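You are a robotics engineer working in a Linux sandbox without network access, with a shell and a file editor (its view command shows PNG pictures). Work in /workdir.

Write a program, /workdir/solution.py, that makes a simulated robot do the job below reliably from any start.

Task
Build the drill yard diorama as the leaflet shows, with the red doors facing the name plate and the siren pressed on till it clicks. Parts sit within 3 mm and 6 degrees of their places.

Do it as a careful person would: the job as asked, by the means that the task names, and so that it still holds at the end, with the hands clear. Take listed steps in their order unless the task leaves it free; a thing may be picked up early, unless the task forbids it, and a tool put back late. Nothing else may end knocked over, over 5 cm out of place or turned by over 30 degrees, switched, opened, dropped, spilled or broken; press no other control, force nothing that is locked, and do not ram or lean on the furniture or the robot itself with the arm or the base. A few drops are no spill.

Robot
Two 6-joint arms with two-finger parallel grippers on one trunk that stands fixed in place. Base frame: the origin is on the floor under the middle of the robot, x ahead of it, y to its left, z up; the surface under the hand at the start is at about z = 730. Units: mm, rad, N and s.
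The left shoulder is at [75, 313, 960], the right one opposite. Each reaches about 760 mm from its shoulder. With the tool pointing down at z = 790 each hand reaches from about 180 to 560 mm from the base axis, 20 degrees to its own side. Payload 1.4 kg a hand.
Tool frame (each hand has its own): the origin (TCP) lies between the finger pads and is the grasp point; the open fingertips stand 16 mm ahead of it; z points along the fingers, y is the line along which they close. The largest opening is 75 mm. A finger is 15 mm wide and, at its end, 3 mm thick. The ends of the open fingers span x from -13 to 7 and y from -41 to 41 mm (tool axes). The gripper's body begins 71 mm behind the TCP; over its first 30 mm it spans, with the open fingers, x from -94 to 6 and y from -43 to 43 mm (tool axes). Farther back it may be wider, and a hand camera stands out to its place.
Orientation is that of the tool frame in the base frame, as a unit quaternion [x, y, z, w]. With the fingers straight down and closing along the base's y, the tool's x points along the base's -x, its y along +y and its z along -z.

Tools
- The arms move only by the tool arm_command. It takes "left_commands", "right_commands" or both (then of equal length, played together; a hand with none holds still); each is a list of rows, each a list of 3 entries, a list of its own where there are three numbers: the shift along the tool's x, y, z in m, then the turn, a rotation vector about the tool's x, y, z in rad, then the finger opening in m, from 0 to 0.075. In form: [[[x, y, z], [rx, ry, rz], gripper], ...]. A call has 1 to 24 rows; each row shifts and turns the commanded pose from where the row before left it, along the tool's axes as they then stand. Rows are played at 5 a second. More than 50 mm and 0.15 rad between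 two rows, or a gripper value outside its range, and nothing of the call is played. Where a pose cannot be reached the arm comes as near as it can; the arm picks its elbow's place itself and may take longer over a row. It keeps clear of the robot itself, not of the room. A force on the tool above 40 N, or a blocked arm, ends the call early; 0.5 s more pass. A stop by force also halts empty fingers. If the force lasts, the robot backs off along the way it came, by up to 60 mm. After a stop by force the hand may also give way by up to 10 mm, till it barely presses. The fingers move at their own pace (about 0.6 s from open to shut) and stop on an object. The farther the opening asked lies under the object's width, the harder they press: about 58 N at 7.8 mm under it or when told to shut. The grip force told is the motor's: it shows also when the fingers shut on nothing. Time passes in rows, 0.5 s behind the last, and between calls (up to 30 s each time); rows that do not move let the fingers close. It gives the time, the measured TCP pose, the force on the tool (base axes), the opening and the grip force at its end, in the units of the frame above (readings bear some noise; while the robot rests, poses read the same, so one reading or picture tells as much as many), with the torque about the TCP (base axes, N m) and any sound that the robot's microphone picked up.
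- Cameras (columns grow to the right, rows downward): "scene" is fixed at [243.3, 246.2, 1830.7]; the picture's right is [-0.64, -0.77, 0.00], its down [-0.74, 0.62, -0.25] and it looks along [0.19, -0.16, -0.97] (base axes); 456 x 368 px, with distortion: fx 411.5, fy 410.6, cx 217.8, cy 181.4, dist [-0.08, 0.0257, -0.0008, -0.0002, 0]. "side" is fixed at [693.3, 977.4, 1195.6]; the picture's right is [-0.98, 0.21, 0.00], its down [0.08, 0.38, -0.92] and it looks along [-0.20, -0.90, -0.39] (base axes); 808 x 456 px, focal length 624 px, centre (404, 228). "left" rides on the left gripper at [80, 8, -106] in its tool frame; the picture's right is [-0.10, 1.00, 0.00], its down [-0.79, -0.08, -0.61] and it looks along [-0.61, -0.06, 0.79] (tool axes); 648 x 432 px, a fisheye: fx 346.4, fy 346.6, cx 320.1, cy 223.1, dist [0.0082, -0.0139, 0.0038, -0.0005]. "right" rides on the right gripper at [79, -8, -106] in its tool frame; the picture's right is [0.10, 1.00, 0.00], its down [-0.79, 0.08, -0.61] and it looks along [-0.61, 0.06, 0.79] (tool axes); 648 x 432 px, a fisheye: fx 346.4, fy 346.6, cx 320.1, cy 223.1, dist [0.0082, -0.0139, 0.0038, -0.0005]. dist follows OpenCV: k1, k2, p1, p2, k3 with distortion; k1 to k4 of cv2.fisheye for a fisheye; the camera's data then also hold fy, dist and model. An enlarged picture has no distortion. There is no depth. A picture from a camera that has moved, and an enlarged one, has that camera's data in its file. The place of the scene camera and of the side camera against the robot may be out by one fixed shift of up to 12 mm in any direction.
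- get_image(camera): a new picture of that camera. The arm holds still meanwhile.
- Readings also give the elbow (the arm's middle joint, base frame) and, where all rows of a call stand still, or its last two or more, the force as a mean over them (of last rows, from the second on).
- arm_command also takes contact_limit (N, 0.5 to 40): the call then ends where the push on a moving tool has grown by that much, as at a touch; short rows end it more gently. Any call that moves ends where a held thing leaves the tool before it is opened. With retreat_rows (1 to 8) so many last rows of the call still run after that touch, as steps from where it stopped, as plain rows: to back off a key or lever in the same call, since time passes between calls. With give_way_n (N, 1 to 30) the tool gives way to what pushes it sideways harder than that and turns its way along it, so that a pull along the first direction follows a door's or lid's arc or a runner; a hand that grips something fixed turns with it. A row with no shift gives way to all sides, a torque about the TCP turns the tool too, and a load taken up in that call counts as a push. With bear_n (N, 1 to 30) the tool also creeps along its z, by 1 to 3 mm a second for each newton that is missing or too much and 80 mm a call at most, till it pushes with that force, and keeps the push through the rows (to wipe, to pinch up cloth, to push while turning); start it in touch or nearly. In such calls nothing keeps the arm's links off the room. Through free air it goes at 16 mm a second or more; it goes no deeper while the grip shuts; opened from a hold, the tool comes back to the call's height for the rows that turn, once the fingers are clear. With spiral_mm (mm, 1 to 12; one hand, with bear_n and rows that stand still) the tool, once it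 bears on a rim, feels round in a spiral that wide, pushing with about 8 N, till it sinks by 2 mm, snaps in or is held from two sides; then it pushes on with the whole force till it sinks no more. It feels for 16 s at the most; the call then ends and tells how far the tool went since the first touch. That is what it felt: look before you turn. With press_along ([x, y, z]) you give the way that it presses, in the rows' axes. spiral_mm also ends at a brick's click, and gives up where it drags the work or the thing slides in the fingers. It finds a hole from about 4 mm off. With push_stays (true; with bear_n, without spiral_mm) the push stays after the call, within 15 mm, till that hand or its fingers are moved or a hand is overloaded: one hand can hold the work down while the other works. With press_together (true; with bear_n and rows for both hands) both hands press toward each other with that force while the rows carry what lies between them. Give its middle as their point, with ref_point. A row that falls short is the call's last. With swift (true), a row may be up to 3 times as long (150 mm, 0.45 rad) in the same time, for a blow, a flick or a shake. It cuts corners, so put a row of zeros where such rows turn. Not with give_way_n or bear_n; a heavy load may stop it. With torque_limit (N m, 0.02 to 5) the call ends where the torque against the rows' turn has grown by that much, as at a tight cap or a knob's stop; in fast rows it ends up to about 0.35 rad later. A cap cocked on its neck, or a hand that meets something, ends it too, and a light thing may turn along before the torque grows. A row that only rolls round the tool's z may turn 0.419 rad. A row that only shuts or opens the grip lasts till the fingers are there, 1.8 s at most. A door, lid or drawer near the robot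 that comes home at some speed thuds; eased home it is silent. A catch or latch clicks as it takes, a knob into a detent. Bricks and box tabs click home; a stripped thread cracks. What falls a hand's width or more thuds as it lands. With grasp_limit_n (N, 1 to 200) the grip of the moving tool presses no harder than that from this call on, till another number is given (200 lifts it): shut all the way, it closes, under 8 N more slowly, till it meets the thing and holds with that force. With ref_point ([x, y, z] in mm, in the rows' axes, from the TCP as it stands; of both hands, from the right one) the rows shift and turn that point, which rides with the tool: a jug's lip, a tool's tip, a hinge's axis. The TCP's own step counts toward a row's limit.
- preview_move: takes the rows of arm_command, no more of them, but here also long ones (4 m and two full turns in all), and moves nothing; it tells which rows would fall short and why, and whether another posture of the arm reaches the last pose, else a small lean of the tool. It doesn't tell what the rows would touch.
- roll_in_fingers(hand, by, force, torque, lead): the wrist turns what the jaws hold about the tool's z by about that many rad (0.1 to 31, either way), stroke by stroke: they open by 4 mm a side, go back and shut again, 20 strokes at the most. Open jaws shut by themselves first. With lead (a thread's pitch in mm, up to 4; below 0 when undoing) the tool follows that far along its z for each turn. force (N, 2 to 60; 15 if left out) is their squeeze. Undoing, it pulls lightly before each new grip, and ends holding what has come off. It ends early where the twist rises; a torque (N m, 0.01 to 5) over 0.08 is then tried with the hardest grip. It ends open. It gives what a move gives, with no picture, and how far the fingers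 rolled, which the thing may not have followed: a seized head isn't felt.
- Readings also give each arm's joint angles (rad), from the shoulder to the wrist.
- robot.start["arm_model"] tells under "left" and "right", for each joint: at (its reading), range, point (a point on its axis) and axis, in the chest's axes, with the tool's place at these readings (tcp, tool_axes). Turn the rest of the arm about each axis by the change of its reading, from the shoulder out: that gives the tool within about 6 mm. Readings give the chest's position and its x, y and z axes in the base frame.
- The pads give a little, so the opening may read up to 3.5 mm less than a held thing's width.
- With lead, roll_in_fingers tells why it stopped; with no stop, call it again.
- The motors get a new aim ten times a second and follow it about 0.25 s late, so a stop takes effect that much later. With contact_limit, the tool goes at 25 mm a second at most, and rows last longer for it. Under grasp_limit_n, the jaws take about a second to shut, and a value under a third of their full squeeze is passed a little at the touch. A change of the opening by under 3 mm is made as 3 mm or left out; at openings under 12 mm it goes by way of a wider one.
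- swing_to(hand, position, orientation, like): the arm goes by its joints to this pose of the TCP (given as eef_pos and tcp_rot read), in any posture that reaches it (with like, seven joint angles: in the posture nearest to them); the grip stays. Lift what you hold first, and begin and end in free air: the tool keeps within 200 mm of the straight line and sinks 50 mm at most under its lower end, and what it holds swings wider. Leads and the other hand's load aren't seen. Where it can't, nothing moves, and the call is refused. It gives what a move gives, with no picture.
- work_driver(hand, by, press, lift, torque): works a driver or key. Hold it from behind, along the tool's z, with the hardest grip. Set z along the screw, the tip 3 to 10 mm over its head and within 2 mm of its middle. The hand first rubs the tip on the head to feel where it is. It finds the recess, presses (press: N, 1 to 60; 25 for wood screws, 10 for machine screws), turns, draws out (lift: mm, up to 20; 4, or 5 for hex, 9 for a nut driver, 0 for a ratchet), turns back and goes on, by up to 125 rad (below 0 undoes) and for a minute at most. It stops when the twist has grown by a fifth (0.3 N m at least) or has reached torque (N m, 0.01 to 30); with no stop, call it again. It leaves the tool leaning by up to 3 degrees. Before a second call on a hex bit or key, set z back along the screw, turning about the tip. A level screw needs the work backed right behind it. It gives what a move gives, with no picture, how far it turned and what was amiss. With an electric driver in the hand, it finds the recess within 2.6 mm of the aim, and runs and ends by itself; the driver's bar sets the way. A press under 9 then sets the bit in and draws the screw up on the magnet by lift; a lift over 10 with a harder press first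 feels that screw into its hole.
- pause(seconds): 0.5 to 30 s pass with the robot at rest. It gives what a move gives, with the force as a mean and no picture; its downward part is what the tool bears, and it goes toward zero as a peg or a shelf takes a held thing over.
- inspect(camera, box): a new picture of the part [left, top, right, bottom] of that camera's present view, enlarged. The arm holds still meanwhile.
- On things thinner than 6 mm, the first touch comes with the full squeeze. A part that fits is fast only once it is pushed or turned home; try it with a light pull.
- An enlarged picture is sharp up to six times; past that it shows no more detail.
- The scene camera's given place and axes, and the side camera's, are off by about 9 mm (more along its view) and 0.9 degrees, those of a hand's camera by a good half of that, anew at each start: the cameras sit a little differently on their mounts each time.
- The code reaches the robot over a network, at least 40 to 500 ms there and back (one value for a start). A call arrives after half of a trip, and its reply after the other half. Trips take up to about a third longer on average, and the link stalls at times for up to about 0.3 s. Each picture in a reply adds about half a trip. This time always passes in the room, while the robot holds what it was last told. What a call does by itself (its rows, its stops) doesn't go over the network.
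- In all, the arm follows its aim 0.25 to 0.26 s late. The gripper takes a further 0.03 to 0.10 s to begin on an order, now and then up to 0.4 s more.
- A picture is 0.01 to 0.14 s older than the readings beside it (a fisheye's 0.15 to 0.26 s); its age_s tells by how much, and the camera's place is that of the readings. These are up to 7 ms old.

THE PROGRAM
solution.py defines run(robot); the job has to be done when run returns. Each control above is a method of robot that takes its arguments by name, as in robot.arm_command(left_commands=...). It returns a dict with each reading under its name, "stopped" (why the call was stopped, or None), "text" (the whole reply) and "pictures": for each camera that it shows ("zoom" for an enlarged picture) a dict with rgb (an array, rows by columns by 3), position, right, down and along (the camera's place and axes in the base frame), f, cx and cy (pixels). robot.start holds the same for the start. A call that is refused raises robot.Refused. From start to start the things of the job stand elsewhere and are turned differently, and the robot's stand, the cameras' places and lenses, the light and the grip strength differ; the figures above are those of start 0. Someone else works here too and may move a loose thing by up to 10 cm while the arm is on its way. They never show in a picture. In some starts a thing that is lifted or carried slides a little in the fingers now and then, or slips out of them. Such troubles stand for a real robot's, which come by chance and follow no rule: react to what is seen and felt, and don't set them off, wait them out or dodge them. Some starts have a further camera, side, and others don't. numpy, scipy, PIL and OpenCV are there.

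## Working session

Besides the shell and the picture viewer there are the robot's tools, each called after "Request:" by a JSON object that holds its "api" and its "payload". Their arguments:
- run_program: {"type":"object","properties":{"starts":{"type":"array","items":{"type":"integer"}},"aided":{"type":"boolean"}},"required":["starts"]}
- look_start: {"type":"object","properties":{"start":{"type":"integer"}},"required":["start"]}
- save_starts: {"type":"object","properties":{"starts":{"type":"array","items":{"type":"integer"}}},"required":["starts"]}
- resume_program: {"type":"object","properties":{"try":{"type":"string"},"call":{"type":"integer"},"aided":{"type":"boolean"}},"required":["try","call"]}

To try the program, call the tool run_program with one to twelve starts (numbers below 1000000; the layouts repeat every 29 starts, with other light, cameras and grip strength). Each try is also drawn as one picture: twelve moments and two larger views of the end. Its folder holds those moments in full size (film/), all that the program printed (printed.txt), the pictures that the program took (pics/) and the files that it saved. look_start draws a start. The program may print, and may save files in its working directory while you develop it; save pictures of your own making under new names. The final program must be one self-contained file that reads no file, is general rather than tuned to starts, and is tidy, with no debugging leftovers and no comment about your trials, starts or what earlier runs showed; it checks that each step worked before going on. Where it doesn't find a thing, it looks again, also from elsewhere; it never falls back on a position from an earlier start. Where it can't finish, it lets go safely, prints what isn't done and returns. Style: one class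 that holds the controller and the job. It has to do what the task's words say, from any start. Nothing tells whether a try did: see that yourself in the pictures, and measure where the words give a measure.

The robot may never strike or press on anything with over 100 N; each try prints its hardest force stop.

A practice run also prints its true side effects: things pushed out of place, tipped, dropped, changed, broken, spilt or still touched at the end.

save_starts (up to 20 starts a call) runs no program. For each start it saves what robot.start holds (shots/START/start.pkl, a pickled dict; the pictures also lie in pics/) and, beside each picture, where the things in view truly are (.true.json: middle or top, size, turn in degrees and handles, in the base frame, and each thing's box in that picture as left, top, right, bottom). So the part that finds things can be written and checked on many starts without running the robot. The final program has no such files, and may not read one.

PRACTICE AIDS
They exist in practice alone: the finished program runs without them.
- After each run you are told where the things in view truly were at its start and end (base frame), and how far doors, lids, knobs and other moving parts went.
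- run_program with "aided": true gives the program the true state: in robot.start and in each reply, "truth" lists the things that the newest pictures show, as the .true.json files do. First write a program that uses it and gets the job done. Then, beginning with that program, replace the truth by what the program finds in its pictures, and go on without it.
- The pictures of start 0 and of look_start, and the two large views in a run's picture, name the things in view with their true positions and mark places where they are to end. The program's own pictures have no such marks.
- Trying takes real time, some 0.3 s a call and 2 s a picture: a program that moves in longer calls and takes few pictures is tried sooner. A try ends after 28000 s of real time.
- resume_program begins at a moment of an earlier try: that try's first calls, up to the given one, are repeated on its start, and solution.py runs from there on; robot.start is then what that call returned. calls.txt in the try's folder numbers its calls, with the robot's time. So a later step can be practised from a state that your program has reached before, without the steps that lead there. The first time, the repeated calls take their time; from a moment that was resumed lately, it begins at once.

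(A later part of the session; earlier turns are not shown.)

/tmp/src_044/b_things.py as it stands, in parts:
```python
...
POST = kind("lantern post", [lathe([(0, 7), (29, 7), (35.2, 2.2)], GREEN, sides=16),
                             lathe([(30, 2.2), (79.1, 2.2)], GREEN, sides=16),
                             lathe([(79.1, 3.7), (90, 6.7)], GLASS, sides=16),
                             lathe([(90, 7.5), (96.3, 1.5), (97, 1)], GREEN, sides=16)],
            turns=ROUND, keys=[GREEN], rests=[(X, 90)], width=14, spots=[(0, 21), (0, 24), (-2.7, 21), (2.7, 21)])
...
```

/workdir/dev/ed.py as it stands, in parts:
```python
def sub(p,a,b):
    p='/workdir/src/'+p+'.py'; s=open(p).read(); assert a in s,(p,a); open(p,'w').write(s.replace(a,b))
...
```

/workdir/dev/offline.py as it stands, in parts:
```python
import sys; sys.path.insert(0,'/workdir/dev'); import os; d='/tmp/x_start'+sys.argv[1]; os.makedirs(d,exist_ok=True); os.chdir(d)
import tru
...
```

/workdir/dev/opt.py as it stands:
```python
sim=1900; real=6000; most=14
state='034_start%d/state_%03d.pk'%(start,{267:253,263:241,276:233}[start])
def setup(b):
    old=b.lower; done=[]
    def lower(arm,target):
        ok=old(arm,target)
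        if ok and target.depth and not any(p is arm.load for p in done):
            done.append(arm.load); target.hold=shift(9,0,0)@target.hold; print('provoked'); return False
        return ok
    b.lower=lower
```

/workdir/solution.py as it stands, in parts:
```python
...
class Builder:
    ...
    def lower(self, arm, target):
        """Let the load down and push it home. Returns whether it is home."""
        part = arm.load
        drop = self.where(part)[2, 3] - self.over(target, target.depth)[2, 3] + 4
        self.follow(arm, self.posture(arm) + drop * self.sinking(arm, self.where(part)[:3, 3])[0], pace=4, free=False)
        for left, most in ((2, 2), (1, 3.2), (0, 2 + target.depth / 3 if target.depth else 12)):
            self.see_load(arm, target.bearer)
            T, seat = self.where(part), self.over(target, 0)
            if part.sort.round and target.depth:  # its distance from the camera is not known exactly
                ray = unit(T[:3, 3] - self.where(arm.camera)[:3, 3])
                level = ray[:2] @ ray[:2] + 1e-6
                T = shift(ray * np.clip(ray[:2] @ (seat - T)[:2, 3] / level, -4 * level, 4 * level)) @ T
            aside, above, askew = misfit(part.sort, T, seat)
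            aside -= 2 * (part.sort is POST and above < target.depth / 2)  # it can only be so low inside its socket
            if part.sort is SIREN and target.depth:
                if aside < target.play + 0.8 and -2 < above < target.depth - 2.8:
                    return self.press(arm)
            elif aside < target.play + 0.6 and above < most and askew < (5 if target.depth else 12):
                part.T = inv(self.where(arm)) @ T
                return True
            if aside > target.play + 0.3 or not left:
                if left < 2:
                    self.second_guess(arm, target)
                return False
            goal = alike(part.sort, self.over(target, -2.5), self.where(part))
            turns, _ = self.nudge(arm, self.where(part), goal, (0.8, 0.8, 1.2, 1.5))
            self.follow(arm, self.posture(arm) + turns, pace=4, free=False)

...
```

```bash
cd /workdir; python3 - <<'E'
import sys
sys.path.insert(0,'/workdir/dev')
from ed import *
sub('i_hands','''            if aside > target.play + 0.3 or not left:
                if left < 2:''','''            on_rim = part.sort is POST and left < 2 and above > target.depth - 1  # more pushing would only swing it
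            if aside > target.play + 0.3 or on_rim or not left:
                if left < 2:''')
E
grep -n "depth" src/h_plan.py src/b_things.py | head -20
echo 'sim=1900; real=7000; most=14' > dev/opt.py
./build.sh dev/tail_dev.py; timeout 500 python3 dev/offline.py 150 | uniq -c | tail -5
./build.sh; cat src/j_job.py src/z_run.py; head -30 solution.py
```

```text
src/h_plan.py:153:        bearer, depth, play = (self.board, 0, 6) if flat else (self.bearer(step), step.depth, step.play)
src/h_plan.py:155:                   depth=depth, play=play, hold=arm.hold)
src/b_things.py:28:def framed(face, depth, xs, zs, colour):
src/b_things.py:31:        corners = itertools.product((xs[0] + rim, xs[1] - rim), (1 - depth, -depth - proud),
src/b_things.py:37:def doors(depth, middle, half, height):
src/b_things.py:39:            for piece in framed(0, depth, np.add(xs, middle), (0, height), DOOR)]
2088 solution.py
     15 Setback: offline
      1 rec.Cap: setbacks
      1 done 0 real 0 cpu 0 sim 0
2076 solution.py
    # ------------------------------------------------------------ the steps

    def candidates(self, step):
        """The parts not yet built in that may be the one for a step, likeliest first."""
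        parts = [part for part in self.parts
                 if any(step.sort is sort for sort in (part.sort, *part.sort.guises)) and not self.built(part)]
        seat = self.seat(step)[:3, 3]
        return sorted(parts, key=lambda part: (
            not part.known, part.sort is not step.sort,
            -part.faces[:, 1].sum() * (step.sort is GROUND), norm(self.where(part)[:3, 3] - seat)))

    def seated(self, part, step):
        """Tick a step off if the part sits in its place."""
        if sits(part.sort, self.where(part), self.seat(step)) and (part.sort is not SIREN or part.clicked or part.presses > 2):
            self.move_node(part, alike(part.sort, self.seat(step), self.where(part)),
                           spread((0.4, 0.4, 0.2), (0.2, 0.2, 0.8)), self.bearer(step))
            step.part = part
        return step.part is part

    def advance(self, step):
        """Do the next thing that a step needs."""
        parts = self.candidates(step)
        if not parts:
            for part in self.parts:
                if part.plain is STOREY and not self.built(part):
                    part.sort, part.faces = STOREY, np.zeros((4, 3))
            raise RuntimeError(f"none of the storeys looks like a {step.sort.name}")
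        part = parts[0]
        if not part.known:
            if part.sought > 1:
                raise RuntimeError(f"the {part.sort.name} is nowhere to be seen")
            self.seek(part)
        elif part.sort is not step.sort:
            self.walk_round(part)
        elif not self.seated(part, step):
            self.pick(part, step)

    def review(self):
        """Look the diorama over from the front, and strike out any step whose part has left its seat."""
        arm = self.arms[0]
        postures, costs = self.vantages(arm, at(self.where(self.base), (0, -40, 70)), (170, 230))
        facing = (tool_at(arm.side, postures) @ arm.camera.T)[:, :3, 2] @ self.where(self.base)[:3, 1]
        self.travel(arm, postures[(costs - 2 * facing).argmin()])
        self.look(arm.camera)
        for step in self.steps[::-1]:
            part = step.part
            if part and not self.covered(part) and all(other.known for other in self.parts):
                self.loosen(part, 2, 3)
                view, there = self.look(arm.camera, part, points=self.around(part, 25))
                step.part = None
                if not there[0] and self.gone(view, arm.camera, part):
                    self.lose(part)
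                else:
                    self.seated(part, step)
        self.suspect, self.reviewed = False, all(step.part for step in self.steps)

    def proceed(self):
        arm = next((arm for arm in self.arms if arm.load), None)
        lost = next((part for part in self.parts if not part.known and not part.sought), None)
        step = next((step for step in self.steps if not step.part), None)
        if not self.base.known:
            self.seek_base()
        elif not self.surveyed:
            self.survey()
        elif arm:
            self.put(arm)
        elif lost:
            self.seek(lost)
        elif step and not self.suspect:
            self.advance(step)
        else:
            self.review()

    def attempt(self, action, *arguments):
        """Do something; if it goes wrong, say so and return False."""
        try:
            action(*arguments)
        except Exception as trouble:
            print(f"Setback: {trouble}")
            return False
        return True

    def build(self):
        setbacks = []
        for _ in range(120):
            done = sum(bool(step.part) for step in self.steps)
            if self.reviewed or len(setbacks) > 24 or setbacks.count(done) > 9:
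                break
            if not self.attempt(self.proceed):
                setbacks.append(done)
                for arm in self.arms:
                    self.attempt(self.withdraw, arm)
        for arm in self.arms:
            if arm.load:
                self.attempt(self.set_down, arm)
            self.attempt(self.park, arm)
        undone = ", ".join(step.sort.name for step in self.steps if not step.part) or "none"
        print("The diorama is built." if self.reviewed else
              f"Not finished. Still to be placed: {undone}. Whether the other parts still sit is not confirmed.")


def run(robot):
    Builder(robot).build()
"""Builds the drill yard diorama.

Models of the kit's parts are fitted in the cameras' pictures, and each part is steered into its seat
by what the hand's camera sees of the part and of the seat together.
"""
import functools
import itertools
from types import SimpleNamespace as Bag

import cv2
import numpy as np
from scipy.linalg import block_diag
from scipy.spatial import ConvexHull
from scipy.spatial.transform import Rotation

# ---------------------------------------------------------------- poses

X, Y, Z = np.eye(3)
DEG = np.pi / 180


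def turn(vector):
    return cv2.Rodrigues(np.asarray(vector, float))[0]


def turn_of(R):
    return Rotation.from_matrix(R[:3, :3]).as_rotvec()


def pose(R=np.eye(3), p=(0, 0, 0)):
```

```bash
cd /workdir; grep -n "depth" src/[b-g]_*.py | grep -v "^src/b_things.py:\(28\|31\|37\|39\)" | head; grep -n "POST" src/e_belief.py src/b_things.py src/d_arm.py | head -20; cp solution.py dev/cand_045.py; rm -rf /tmp/src_045; cp -r src /tmp/src_045; ls runs | sed 's/.*start//' | sort -n | uniq | tr '\n' ' '
```

```text
src/c_vision.py:53:    depth = np.full(len(rays), np.inf)
src/c_vision.py:60:        near = np.flatnonzero((enter <= leave) & (leave > 0) & (enter < depth))
src/c_vision.py:72:        hit = first < depth[near]
src/c_vision.py:76:        depth[near[hit]], which[near[hit]] = first[hit], number
src/c_vision.py:78:    return depth, colour, which
src/c_vision.py:107:    (depth, colours, _), (behind, background, _) = cast(things, eye, rays), cast(others, eye, rays)
src/c_vision.py:108:    colours = np.where((depth < behind + 3)[:, None], colours, background).reshape(-1, 6, 3)
src/c_vision.py:240:    depth, colour, which = cast([(sort.form, T)], eye, rays)
src/c_vision.py:242:    shown = own & (cast(others, eye, rays)[0] > depth) & inside(view, project(view, spots))
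src/e_belief.py:36:        for sort, below, site, depth, play in STEPS:
src/e_belief.py:33:                      for sort in (BUTT, SHELL, ROOF, STOREY, STOREY, STOREY, DECK, SIREN, POST, POST)]
src/b_things.py:6:POST_SITES, HOLDER_SITES = ((-108, -46), (108, -46)), ((320, 30), (320, 90))
src/b_things.py:50:    for site in POST_SITES:
src/b_things.py:139:POST = kind("lantern post", [lathe([(0, 7), (29, 7), (35.2, 2.2)], GREEN, sides=16),
src/b_things.py:166:         (POST, None, (*POST_SITES[0], 5), 12, 1.4),
src/b_things.py:167:         (POST, None, (*POST_SITES[1], 5), 12, 1.4))
0 1 2 3 4 5 6 7 8 9 10 11 12 13 14 15 16 17 20 21 26 28 120 124 125 128 130 133 134 135 138 139 140 141 142 143 144 145 146 147 148 149 150 151 160 161 170 171 173 174 176 181 182 186 187 203 204 206 208 209 213 216 223 224 231 240 241 242 243 244 247 263 265 267 268 272 276 277 278 285 286 287 288 292 295 299 302 306 309 312 315 406 407 408 409 410 411 412 413 414 415 416 417 418 419 420 421 422 423 424 425 426 427 428 434 
```

Request:
{"api": "run_program", "payload": {"starts": [440,441,442,443,444,445,446,447,448,449,450,451]}}

```text
start 440: the program ran to its end; ended at 586 s after 338 calls; force stops 0; side effects: none; picture: runs/045_start440/film.png
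truly, at the start (base frame, mm): tower ground storey middle [328.0, 85.0, 768.0], turned 166.0 degrees; tower window storey middle [538.0, 329.0, 768.0], turned 4.0 degrees; tower window storey middle [591.0, 177.0, 768.0], turned 102.0 degrees; tower roof deck middle [364.0, 339.0, 754.0], turned 112.0 degrees; model pump house middle [582.0, 43.0, 767.0], turned 84.0 degrees; pump house roof middle [310.0, -57.0, 752.0], turned -34.0 degrees; model water butt middle [384.0, -326.0, 758.0], turned -34.0 degrees; model lantern post middle [492.0, -317.0, 787.0], turned -90.0 degrees; model lantern post middle [552.0, -317.0, 787.0], turned -90.0 degrees; model siren middle [355.0, -216.0, 748.0], turned -172.0 degrees; diorama base middle [462.0, 3.0, 750.0], turned -90.0 degrees; diorama project board middle [462.0, 3.0, 739.0], turned -90.0 degrees
truly, at the end (base frame, mm): tower ground storey middle [486.0, 75.0, 782.0], turned -90.0 degrees; tower window storey middle [486.0, 75.0, 882.0], turned 90.0 degrees; tower window storey middle [486.0, 75.0, 832.0], turned 0.0 degrees; tower roof deck middle [486.0, 74.0, 918.0], turned 90.0 degrees; model pump house middle [488.0, -25.0, 781.0], turned -90.0 degrees; pump house roof middle [487.0, -26.0, 814.0], turned 90.0 degrees; model water butt middle [496.0, -101.0, 772.0], turned -127.0 degrees; model lantern post middle [416.0, 111.0, 792.0], turned -30.0 degrees; model lantern post middle [416.0, -105.0, 793.0], turned -59.0 degrees; model siren middle [486.0, 74.0, 936.0], turned 161.0 degrees; diorama base middle [462.0, 3.0, 750.0], turned -90.0 degrees; diorama project board middle [462.0, 3.0, 739.0], turned -90.0 degrees
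The diorama is built.

start 441: the program ran to its end; ended at 670 s after 415 calls; force stops 0; side effects: none; picture: runs/045_start441/film.png
truly, at the start (base frame, mm): tower ground storey middle [287.0, 236.0, 766.0], turned 18.0 degrees; tower window storey middle [605.0, 243.0, 768.0], turned -155.0 degrees; tower window storey middle [562.0, 397.0, 768.0], turned -32.0 degrees; tower roof deck middle [350.0, 355.0, 754.0], turned 27.0 degrees; model pump house middle [619.0, 138.0, 767.0], turned 62.0 degrees; pump house roof middle [475.0, -97.0, 752.0], turned -80.0 degrees; model water butt middle [395.0, -274.0, 758.0], turned 42.0 degrees; model lantern post middle [492.0, -217.0, 787.0], turned -90.0 degrees; model lantern post middle [552.0, -217.0, 787.0], turned -90.0 degrees; model siren middle [366.0, -129.0, 748.0], turned 28.0 degrees; diorama base middle [462.0, 103.0, 750.0], turned -90.0 degrees; diorama project board middle [462.0, 103.0, 739.0], turned -90.0 degrees
truly, at the end (base frame, mm): tower ground storey middle [486.0, 175.0, 782.0], turned -90.0 degrees; tower window storey middle [486.0, 175.0, 832.0], turned 90.0 degrees; tower window storey middle [486.0, 175.0, 882.0], turned -90.0 degrees; tower roof deck middle [486.0, 175.0, 918.0], turned 0.0 degrees; model pump house middle [488.0, 75.0, 781.0], turned -90.0 degrees; pump house roof middle [489.0, 75.0, 814.0], turned -90.0 degrees; model water butt middle [496.0, -1.0, 772.0], turned 118.0 degrees; model lantern post middle [416.0, 211.0, 792.0], turned -86.0 degrees; model lantern post middle [416.0, -5.0, 793.0], turned -134.0 degrees; model siren middle [486.0, 175.0, 936.0], turned 59.0 degrees
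Setback: the left arm was stopped: stopped in row 4 (left hand): the held thing left the tool; the commanded pose is now the measured one
Setback: the storey is not where it was
Setback: the fingers do not get round the lantern post
Setback: the lantern post is not where it was
The diorama is built.

start 442: the program ran to its end; ended at 521 s after 406 calls; force stops 0; side effects: none; picture: runs/045_start442/film.png
truly, at the start (base frame, mm): tower ground storey middle [387.0, 217.0, 768.0], turned 147.0 degrees; tower window storey middle [501.0, 391.0, 768.0], turned 156.0 degrees; tower window storey middle [601.0, 401.0, 768.0], turned 40.0 degrees; tower roof deck middle [409.0, 331.0, 754.0], turned 75.0 degrees; model pump house middle [659.0, -2.0, 767.0], turned -168.0 degrees; pump house roof middle [370.0, -27.0, 752.0], turned 173.0 degrees; model water butt middle [456.0, -316.0, 758.0], turned -107.0 degrees; model lantern post middle [542.0, -267.0, 787.0], turned -90.0 degrees; model lantern post middle [602.0, -267.0, 787.0], turned -90.0 degrees; model siren middle [403.0, -142.0, 748.0], turned -13.0 degrees; diorama base middle [512.0, 53.0, 750.0], turned -90.0 degrees; diorama project board middle [512.0, 53.0, 739.0], turned -90.0 degrees
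truly, at the end (base frame, mm): tower ground storey middle [536.0, 125.0, 782.0], turned -90.0 degrees; tower window storey middle [536.0, 125.0, 832.0], turned 90.0 degrees; tower window storey middle [536.0, 125.0, 882.0], turned 0.0 degrees; tower roof deck middle [536.0, 125.0, 918.0], turned 90.0 degrees; model pump house middle [538.0, 26.0, 781.0], turned -90.0 degrees; pump house roof middle [538.0, 26.0, 814.0], turned -90.0 degrees; model water butt middle [546.0, -51.0, 772.0], turned -138.0 degrees; model lantern post middle [466.0, 161.0, 792.0], turned -75.0 degrees; model lantern post middle [466.0, -55.0, 792.0], turned -104.0 degrees; model siren middle [536.0, 125.0, 936.0], turned -43.0 degrees
Setback: the roof does not go into its place
The diorama is built.

start 443: the program ran to its end; ended at 699 s after 307 calls; force stops 0; side effects: none; picture: runs/045_start443/film.png
truly, at the start (base frame, mm): tower ground storey middle [333.0, 28.0, 768.0], turned 72.0 degrees; tower window storey middle [583.0, 344.0, 768.0], turned 89.0 degrees; tower window storey middle [435.0, 408.0, 765.0], turned 41.0 degrees; tower roof deck middle [333.0, 323.0, 754.0], turned -73.0 degrees; model pump house middle [616.0, -29.0, 767.0], turned -90.0 degrees; pump house roof middle [467.0, -212.0, 752.0], turned -90.0 degrees; model water butt middle [422.0, -408.0, 744.0], turned 6.0 degrees; model lantern post middle [492.0, -317.0, 787.0], turned -90.0 degrees; model lantern post middle [552.0, -317.0, 787.0], turned -90.0 degrees; model siren middle [323.0, -114.0, 748.0], turned 32.0 degrees; diorama base middle [462.0, 3.0, 750.0], turned -90.0 degrees; diorama project board middle [462.0, 3.0, 739.0], turned -90.0 degrees
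truly, at the end (base frame, mm): tower ground storey middle [333.0, 28.0, 768.0], turned 72.0 degrees; tower window storey middle [583.0, 344.0, 768.0], turned 89.0 degrees; tower window storey middle [435.0, 408.0, 765.0], turned 41.0 degrees; tower roof deck middle [333.0, 323.0, 754.0], turned -73.0 degrees; model pump house middle [488.0, -25.0, 781.0], turned -90.0 degrees; pump house roof middle [489.0, -53.0, 817.0], turned 91.0 degrees; model water butt middle [496.0, -101.0, 772.0], turned 31.0 degrees; model lantern post middle [492.0, -317.0, 787.0], turned -90.0 degrees; model lantern post middle [552.0, -317.0, 787.0], turned -90.0 degrees; model siren middle [323.0, -114.0, 748.0], turned 32.0 degrees; diorama base middle [462.0, 3.0, 750.0], turned -90.0 degrees; diorama project board middle [462.0, 3.0, 739.0], turned -90.0 degrees
Setback: the roof is not where it was
Setback: the roof is not where it was
Setback: the roof is not where it was
Setback: the roof is not where it was
Setback: the roof is not where it was
Setback: the roof is not where it was
Setback: the roof is not where it was
Setback: the roof is not where it was
Setback: the roof is not where it was
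Setback: the roof is not where it was
Not finished. Still to be placed: roof, ground storey, window storey, window storey, roof deck, siren, lantern post, lantern post. Whether the other parts still sit is not confirmed.

start 444: the program ran to its end; ended at 563 s after 389 calls; force stops 0; side effects: none; picture: runs/045_start444/film.png
truly, at the start (base frame, mm): tower ground storey middle [362.0, 303.0, 768.0], turned -90.0 degrees; tower window storey middle [541.0, 224.0, 768.0], turned 27.0 degrees; tower window storey middle [565.0, 109.0, 768.0], turned -10.0 degrees; tower roof deck middle [335.0, 474.0, 754.0], turned 55.0 degrees; model pump house middle [585.0, -198.0, 765.0], turned 7.0 degrees; pump house roof middle [248.0, -57.0, 752.0], turned 157.0 degrees; model water butt middle [346.0, -236.0, 758.0], turned -166.0 degrees; model lantern post middle [442.0, -217.0, 787.0], turned -90.0 degrees; model lantern post middle [502.0, -217.0, 787.0], turned -90.0 degrees; model siren middle [242.0, 23.0, 739.0], turned 49.0 degrees; diorama base middle [412.0, 103.0, 750.0], turned -90.0 degrees; diorama project board middle [412.0, 103.0, 739.0], turned -90.0 degrees
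truly, at the end (base frame, mm): tower ground storey middle [436.0, 175.0, 782.0], turned -90.0 degrees; tower window storey middle [436.0, 175.0, 832.0], turned -1.0 degrees; tower window storey middle [437.0, 175.0, 882.0], turned -1.0 degrees; tower roof deck middle [437.0, 175.0, 918.0], turned 179.0 degrees; model pump house middle [438.0, 75.0, 781.0], turned -91.0 degrees; pump house roof middle [438.0, 75.0, 814.0], turned -91.0 degrees; model water butt middle [446.0, -1.0, 772.0], turned 60.0 degrees; model lantern post middle [366.0, 211.0, 792.0], turned 167.0 degrees; model lantern post middle [366.0, -5.0, 792.0], turned 135.0 degrees; model siren middle [437.0, 175.0, 936.0], turned 20.0 degrees
Setback: the siren is hard to get at
The diorama is built.

start 445: the program ran to its end; ended at 560 s after 393 calls; force stops 0; side effects: none; picture: runs/045_start445/film.png
truly, at the start (base frame, mm): tower ground storey middle [240.0, 248.0, 766.0], turned -89.0 degrees; tower window storey middle [428.0, 318.0, 768.0], turned -167.0 degrees; tower window storey middle [540.0, 298.0, 768.0], turned 180.0 degrees; tower roof deck middle [340.0, 360.0, 754.0], turned -32.0 degrees; model pump house middle [533.0, -94.0, 767.0], turned -103.0 degrees; pump house roof middle [344.0, -137.0, 752.0], turned 177.0 degrees; model water butt middle [276.0, -251.0, 758.0], turned -11.0 degrees; model lantern post middle [442.0, -267.0, 787.0], turned -90.0 degrees; model lantern post middle [502.0, -267.0, 787.0], turned -90.0 degrees; model siren middle [235.0, -172.0, 739.0], turned -10.0 degrees; diorama base middle [412.0, 53.0, 750.0], turned -90.0 degrees; diorama project board middle [412.0, 53.0, 739.0], turned -90.0 degrees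; diorama leaflet middle [717.0, -62.0, 863.0], turned -88.0 degrees
truly, at the end (base frame, mm): tower ground storey middle [436.0, 125.0, 782.0], turned -90.0 degrees; tower window storey middle [437.0, 125.0, 832.0], turned 90.0 degrees; tower window storey middle [437.0, 125.0, 882.0], turned -90.0 degrees; tower roof deck middle [437.0, 125.0, 918.0], turned 0.0 degrees; model pump house middle [438.0, 25.0, 781.0], turned -90.0 degrees; pump house roof middle [438.0, 25.0, 814.0], turned -90.0 degrees; model water butt middle [446.0, -51.0, 772.0], turned -117.0 degrees; model lantern post middle [366.0, 161.0, 792.0], turned -2.0 degrees; model lantern post middle [366.0, -55.0, 792.0], turned 151.0 degrees; model siren middle [437.0, 125.0, 936.0], turned -151.0 degrees; diorama base middle [412.0, 53.0, 750.0], turned -90.0 degrees
The diorama is built.

start 446: the program ran to its end; ended at 499 s after 385 calls; force stops 0; side effects: none; picture: runs/045_start446/film.png
truly, at the start (base frame, mm): tower ground storey middle [242.0, 156.0, 766.0], turned -119.0 degrees; tower window storey middle [508.0, 272.0, 768.0], turned 49.0 degrees; tower window storey middle [567.0, -9.0, 768.0], turned -9.0 degrees; tower roof deck middle [310.0, 356.0, 754.0], turned -18.0 degrees; model pump house middle [587.0, -306.0, 765.0], turned 6.0 degrees; pump house roof middle [426.0, -213.0, 752.0], turned -90.0 degrees; model water butt middle [337.0, -312.0, 758.0], turned 149.0 degrees; model lantern post middle [442.0, -317.0, 787.0], turned -90.0 degrees; model lantern post middle [502.0, -317.0, 787.0], turned -90.0 degrees; model siren middle [292.0, -211.0, 748.0], turned -23.0 degrees; diorama base middle [412.0, 3.0, 750.0],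 turned -90.0 degrees; diorama project board middle [412.0, 3.0, 739.0], turned -90.0 degrees
truly, at the end (base frame, mm): tower ground storey middle [436.0, 75.0, 782.0], turned -90.0 degrees; tower window storey middle [436.0, 75.0, 882.0], turned 90.0 degrees; tower window storey middle [436.0, 75.0, 832.0], turned 0.0 degrees; tower roof deck middle [436.0, 75.0, 918.0], turned 0.0 degrees; model pump house middle [438.0, -25.0, 781.0], turned -90.0 degrees; pump house roof middle [437.0, -25.0, 814.0], turned -90.0 degrees; model water butt middle [446.0, -101.0, 772.0], turned 43.0 degrees; model lantern post middle [366.0, 111.0, 792.0], turned -135.0 degrees; model lantern post middle [366.0, -105.0, 792.0], turned 118.0 degrees; model siren middle [436.0, 75.0, 936.0], turned -20.0 degrees; diorama base middle [412.0, 3.0, 750.0], turned -90.0 degrees; diorama project board middle [412.0, 3.0, 739.0], turned -90.0 degrees
The diorama is built.

start 447: the program ran to its end; ended at 520 s after 343 calls; force stops 0; side effects: none; picture: runs/045_start447/film.png
truly, at the start (base frame, mm): tower ground storey middle [308.0, 255.0, 768.0], turned 89.0 degrees; tower window storey middle [543.0, 116.0, 768.0], turned -31.0 degrees; tower window storey middle [520.0, 421.0, 768.0], turned -169.0 degrees; tower roof deck middle [321.0, 370.0, 754.0], turned -59.0 degrees; model pump house middle [542.0, -79.0, 767.0], turned -85.0 degrees; pump house roof middle [243.0, -18.0, 751.0], turned 179.0 degrees; model water butt middle [328.0, -291.0, 758.0], turned -88.0 degrees; model lantern post middle [442.0, -267.0, 787.0], turned -90.0 degrees; model lantern post middle [502.0, -267.0, 787.0], turned -90.0 degrees; model siren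 middle [384.0, -171.0, 748.0], turned 28.0 degrees; diorama base middle [412.0, 53.0, 750.0], turned -90.0 degrees; diorama project board middle [412.0, 53.0, 739.0], turned -90.0 degrees; diorama leaflet middle [743.0, 61.0, 863.0], turned -79.0 degrees
truly, at the end (base frame, mm): tower ground storey middle [436.0, 125.0, 782.0], turned -90.0 degrees; tower window storey middle [436.0, 125.0, 832.0], turned -90.0 degrees; tower window storey middle [436.0, 124.0, 882.0], turned -89.0 degrees; tower roof deck middle [436.0, 124.0, 918.0], turned 1.0 degrees; model pump house middle [438.0, 25.0, 781.0], turned -90.0 degrees; pump house roof middle [438.0, 26.0, 814.0], turned -90.0 degrees; model water butt middle [446.0, -51.0, 772.0], turned 152.0 degrees; model lantern post middle [366.0, 161.0, 792.0], turned -104.0 degrees; model lantern post middle [366.0, -55.0, 793.0], turned 149.0 degrees; model siren middle [436.0, 124.0, 936.0], turned -3.0 degrees; diorama base middle [412.0, 53.0, 750.0], turned -90.0 degrees; diorama project board middle [412.0, 53.0, 739.0], turned -90.0 degrees
Setback: the left arm was stopped: stopped in row 6 (left hand): the held thing left the tool; the commanded pose is now the measured one
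Setback: the left arm was stopped: stopped in row 8 (left hand): the held thing left the tool; the commanded pose is now the measured one
The diorama is built.

start 448: the program ran to its end; ended at 545 s after 396 calls; force stops 0; side effects: none; picture: runs/045_start448/film.png
truly, at the start (base frame, mm): tower ground storey middle [336.0, 249.0, 768.0], turned 57.0 degrees; tower window storey middle [384.0, 447.0, 766.0], turned -138.0 degrees; tower window storey middle [519.0, 364.0, 768.0], turned -35.0 degrees; tower roof deck middle [362.0, 348.0, 754.0], turned -90.0 degrees; model pump house middle [464.0, -344.0, 765.0], turned 119.0 degrees; pump house roof middle [276.0, -177.0, 752.0], turned 147.0 degrees; model water butt middle [357.0, -356.0, 744.0], turned -11.0 degrees; model lantern post middle [442.0, -267.0, 787.0], turned -90.0 degrees; model lantern post middle [502.0, -267.0, 787.0], turned -90.0 degrees; model siren middle [316.0, -20.0, 748.0], turned -97.0 degrees; diorama base middle [412.0, 53.0, 750.0], turned -90.0 degrees; diorama project board middle [412.0, 53.0, 739.0], turned -90.0 degrees
truly, at the end (base frame, mm): tower ground storey middle [436.0, 125.0, 782.0], turned -90.0 degrees; tower window storey middle [436.0, 125.0, 882.0], turned 90.0 degrees; tower window storey middle [436.0, 125.0, 832.0], turned -180.0 degrees; tower roof deck middle [437.0, 125.0, 918.0], turned -90.0 degrees; model pump house middle [438.0, 25.0, 781.0], turned -90.0 degrees; pump house roof middle [439.0, 26.0, 814.0], turned -90.0 degrees; model water butt middle [446.0, -51.0, 772.0], turned 72.0 degrees; model lantern post middle [366.0, 161.0, 792.0], turned -30.0 degrees; model lantern post middle [366.0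, -55.0, 792.0], turned 134.0 degrees; model siren middle [437.0, 125.0, 936.0], turned -124.0 degrees; diorama base middle [412.0, 53.0, 750.0], turned -90.0 degrees
Setback: the right arm was stopped: stopped in row 4 (right hand): the held thing left the tool; the commanded pose is now the measured one
Setback: the window storey is not where it was
Setback: the left arm was stopped: stopped in row 8 (left hand): the held thing left the tool; the commanded pose is now the measured one
Setback: the left arm was stopped: stopped in row 9 (left hand): the held thing left the tool; the commanded pose is now the measured one
The diorama is built.

start 449: the program ran to its end; ended at 508 s after 382 calls; force stops 0; side effects: none; picture: runs/045_start449/film.png
truly, at the start (base frame, mm): tower ground storey middle [318.0, 142.0, 768.0], turned 179.0 degrees; tower window storey middle [462.0, 320.0, 768.0], turned -90.0 degrees; tower window storey middle [613.0, 228.0, 768.0], turned -57.0 degrees; tower roof deck middle [348.0, 374.0, 754.0], turned -117.0 degrees; model pump house middle [608.0, 61.0, 767.0], turned 100.0 degrees; pump house roof middle [508.0, -139.0, 752.0], turned 174.0 degrees; model water butt middle [363.0, -193.0, 758.0], turned 114.0 degrees; model lantern post middle [492.0, -217.0, 787.0], turned -90.0 degrees; model lantern post middle [552.0, -217.0, 787.0], turned -90.0 degrees; model siren middle [323.0, 39.0, 748.0], turned -96.0 degrees; diorama base middle [462.0, 103.0, 750.0], turned -90.0 degrees; diorama project board middle [462.0, 103.0, 739.0], turned -90.0 degrees
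truly, at the end (base frame, mm): tower ground storey middle [486.0, 175.0, 782.0], turned -90.0 degrees; tower window storey middle [486.0, 175.0, 882.0], turned 0.0 degrees; tower window storey middle [486.0, 176.0, 832.0], turned 180.0 degrees; tower roof deck middle [486.0, 175.0, 918.0], turned 0.0 degrees; model pump house middle [488.0, 76.0, 781.0], turned -90.0 degrees; pump house roof middle [487.0, 76.0, 814.0], turned -90.0 degrees; model water butt middle [496.0, -1.0, 772.0], turned 72.0 degrees; model lantern post middle [416.0, 211.0, 792.0], turned -89.0 degrees; model lantern post middle [416.0, -5.0, 792.0], turned 136.0 degrees; model siren middle [486.0, 175.0, 936.0], turned -81.0 degrees
The diorama is built.

start 450: the program ran to its end; ended at 522 s after 342 calls; force stops 0; side effects: none; picture: runs/045_start450/film.png
truly, at the start (base frame, mm): tower ground storey middle [288.0, 118.0, 768.0], turned 63.0 degrees; tower window storey middle [507.0, 377.0, 768.0], turned 148.0 degrees; tower window storey middle [563.0, 216.0, 768.0], turned -140.0 degrees; tower roof deck middle [293.0, 284.0, 754.0], turned 59.0 degrees; model pump house middle [600.0, -294.0, 764.0], turned -160.0 degrees; pump house roof middle [434.0, -207.0, 752.0], turned 9.0 degrees; model water butt middle [340.0, -393.0, 749.0], turned 52.0 degrees; model lantern post middle [442.0, -317.0, 787.0], turned -90.0 degrees; model lantern post middle [502.0, -317.0, 787.0], turned -90.0 degrees; model siren middle [317.0, -190.0, 748.0], turned 140.0 degrees; diorama base middle [412.0, 3.0, 750.0], turned -90.0 degrees; diorama project board middle [412.0, 3.0, 739.0], turned -90.0 degrees
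truly, at the end (base frame, mm): tower ground storey middle [436.0, 75.0, 782.0], turned -90.0 degrees; tower window storey middle [436.0, 75.0, 882.0], turned 180.0 degrees; tower window storey middle [436.0, 75.0, 832.0], turned 180.0 degrees; tower roof deck middle [435.0, 75.0, 918.0], turned 0.0 degrees; model pump house middle [438.0, -25.0, 781.0], turned -90.0 degrees; pump house roof middle [437.0, -26.0, 814.0], turned 90.0 degrees; model water butt middle [446.0, -101.0, 772.0], turned -117.0 degrees; model lantern post middle [366.0, 111.0, 792.0], turned -131.0 degrees; model lantern post middle [366.0, -105.0, 792.0], turned 164.0 degrees; model siren middle [435.0, 75.0, 936.0], turned -142.0 degrees; diorama base middle [412.0, 3.0, 750.0], turned -90.0 degrees; diorama project board middle [412.0, 3.0, 739.0], turned -90.0 degrees
Setback: the roof is not where it was
The diorama is built.

start 451: the program ran to its end; ended at 439 s after 317 calls; force stops 0; side effects: none; picture: runs/045_start451/film.png
truly, at the start (base frame, mm): tower ground storey middle [377.0, 287.0, 768.0], turned 77.0 degrees; tower window storey middle [562.0, 351.0, 768.0], turned -78.0 degrees; tower window storey middle [465.0, 324.0, 768.0], turned 73.0 degrees; tower roof deck middle [369.0, 426.0, 754.0], turned 11.0 degrees; model pump house middle [550.0, 154.0, 767.0], turned -23.0 degrees; pump house roof middle [386.0, -136.0, 752.0], turned -123.0 degrees; model water butt middle [360.0, -294.0, 749.0], turned 59.0 degrees; model lantern post middle [442.0, -217.0, 787.0], turned -90.0 degrees; model lantern post middle [502.0, -217.0, 787.0], turned -90.0 degrees; model siren middle [257.0, -146.0, 748.0], turned 130.0 degrees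; diorama base middle [412.0, 103.0, 750.0], turned -90.0 degrees; diorama project board middle [412.0, 103.0, 739.0], turned -90.0 degrees
truly, at the end (base frame, mm): tower ground storey middle [436.0, 175.0, 782.0], turned -90.0 degrees; tower window storey middle [436.0, 174.0, 882.0], turned -90.0 degrees; tower window storey middle [436.0, 175.0, 832.0], turned 90.0 degrees; tower roof deck middle [436.0, 174.0, 918.0], turned 90.0 degrees; model pump house middle [438.0, 75.0, 781.0], turned -90.0 degrees; pump house roof middle [437.0, 74.0, 814.0], turned -90.0 degrees; model water butt middle [446.0, -1.0, 772.0], turned -91.0 degrees; model lantern post middle [366.0, 211.0, 792.0], turned -104.0 degrees; model lantern post middle [366.0, -5.0, 792.0], turned 121.0 degrees; model siren middle [436.0, 174.0, 936.0], turned -37.0 degrees; diorama base middle [412.0, 103.0, 750.0], turned -90.0 degrees
The diorama is built.
```

```bash
cd /workdir; cmp solution.py dev/cand_045.py && echo same; ls runs/045_start443 runs/045_start443/pics | head -30; ls runs/045_start443/pics | wc -l; wc -l runs/045_start443/calls.txt; head -5 runs/045_start443/calls.txt | cut -c1-200
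```

```text
same
runs/045_start443:
calls.txt
film
film.png
pics
printed.txt
solution.py

runs/045_start443/pics:
000_left.json
000_left.png
000_right.json
000_right.png
000_scene.json
000_scene.png
000_side.json
000_side.png
004_scene.json
004_scene.png
005_zoom.json
005_zoom.png
006_scene.json
006_scene.png
007_zoom.json
007_zoom.png
008_zoom.json
008_zoom.png
009_zoom.json
009_zoom.png
010_zoom.json
318
307 runs/045_start443/calls.txt
1 3.4 s arm_command
2 6.3 s arm_command
3 6.7 s get_image
4 7.9 s inspect
5 8.6 s get_image
```

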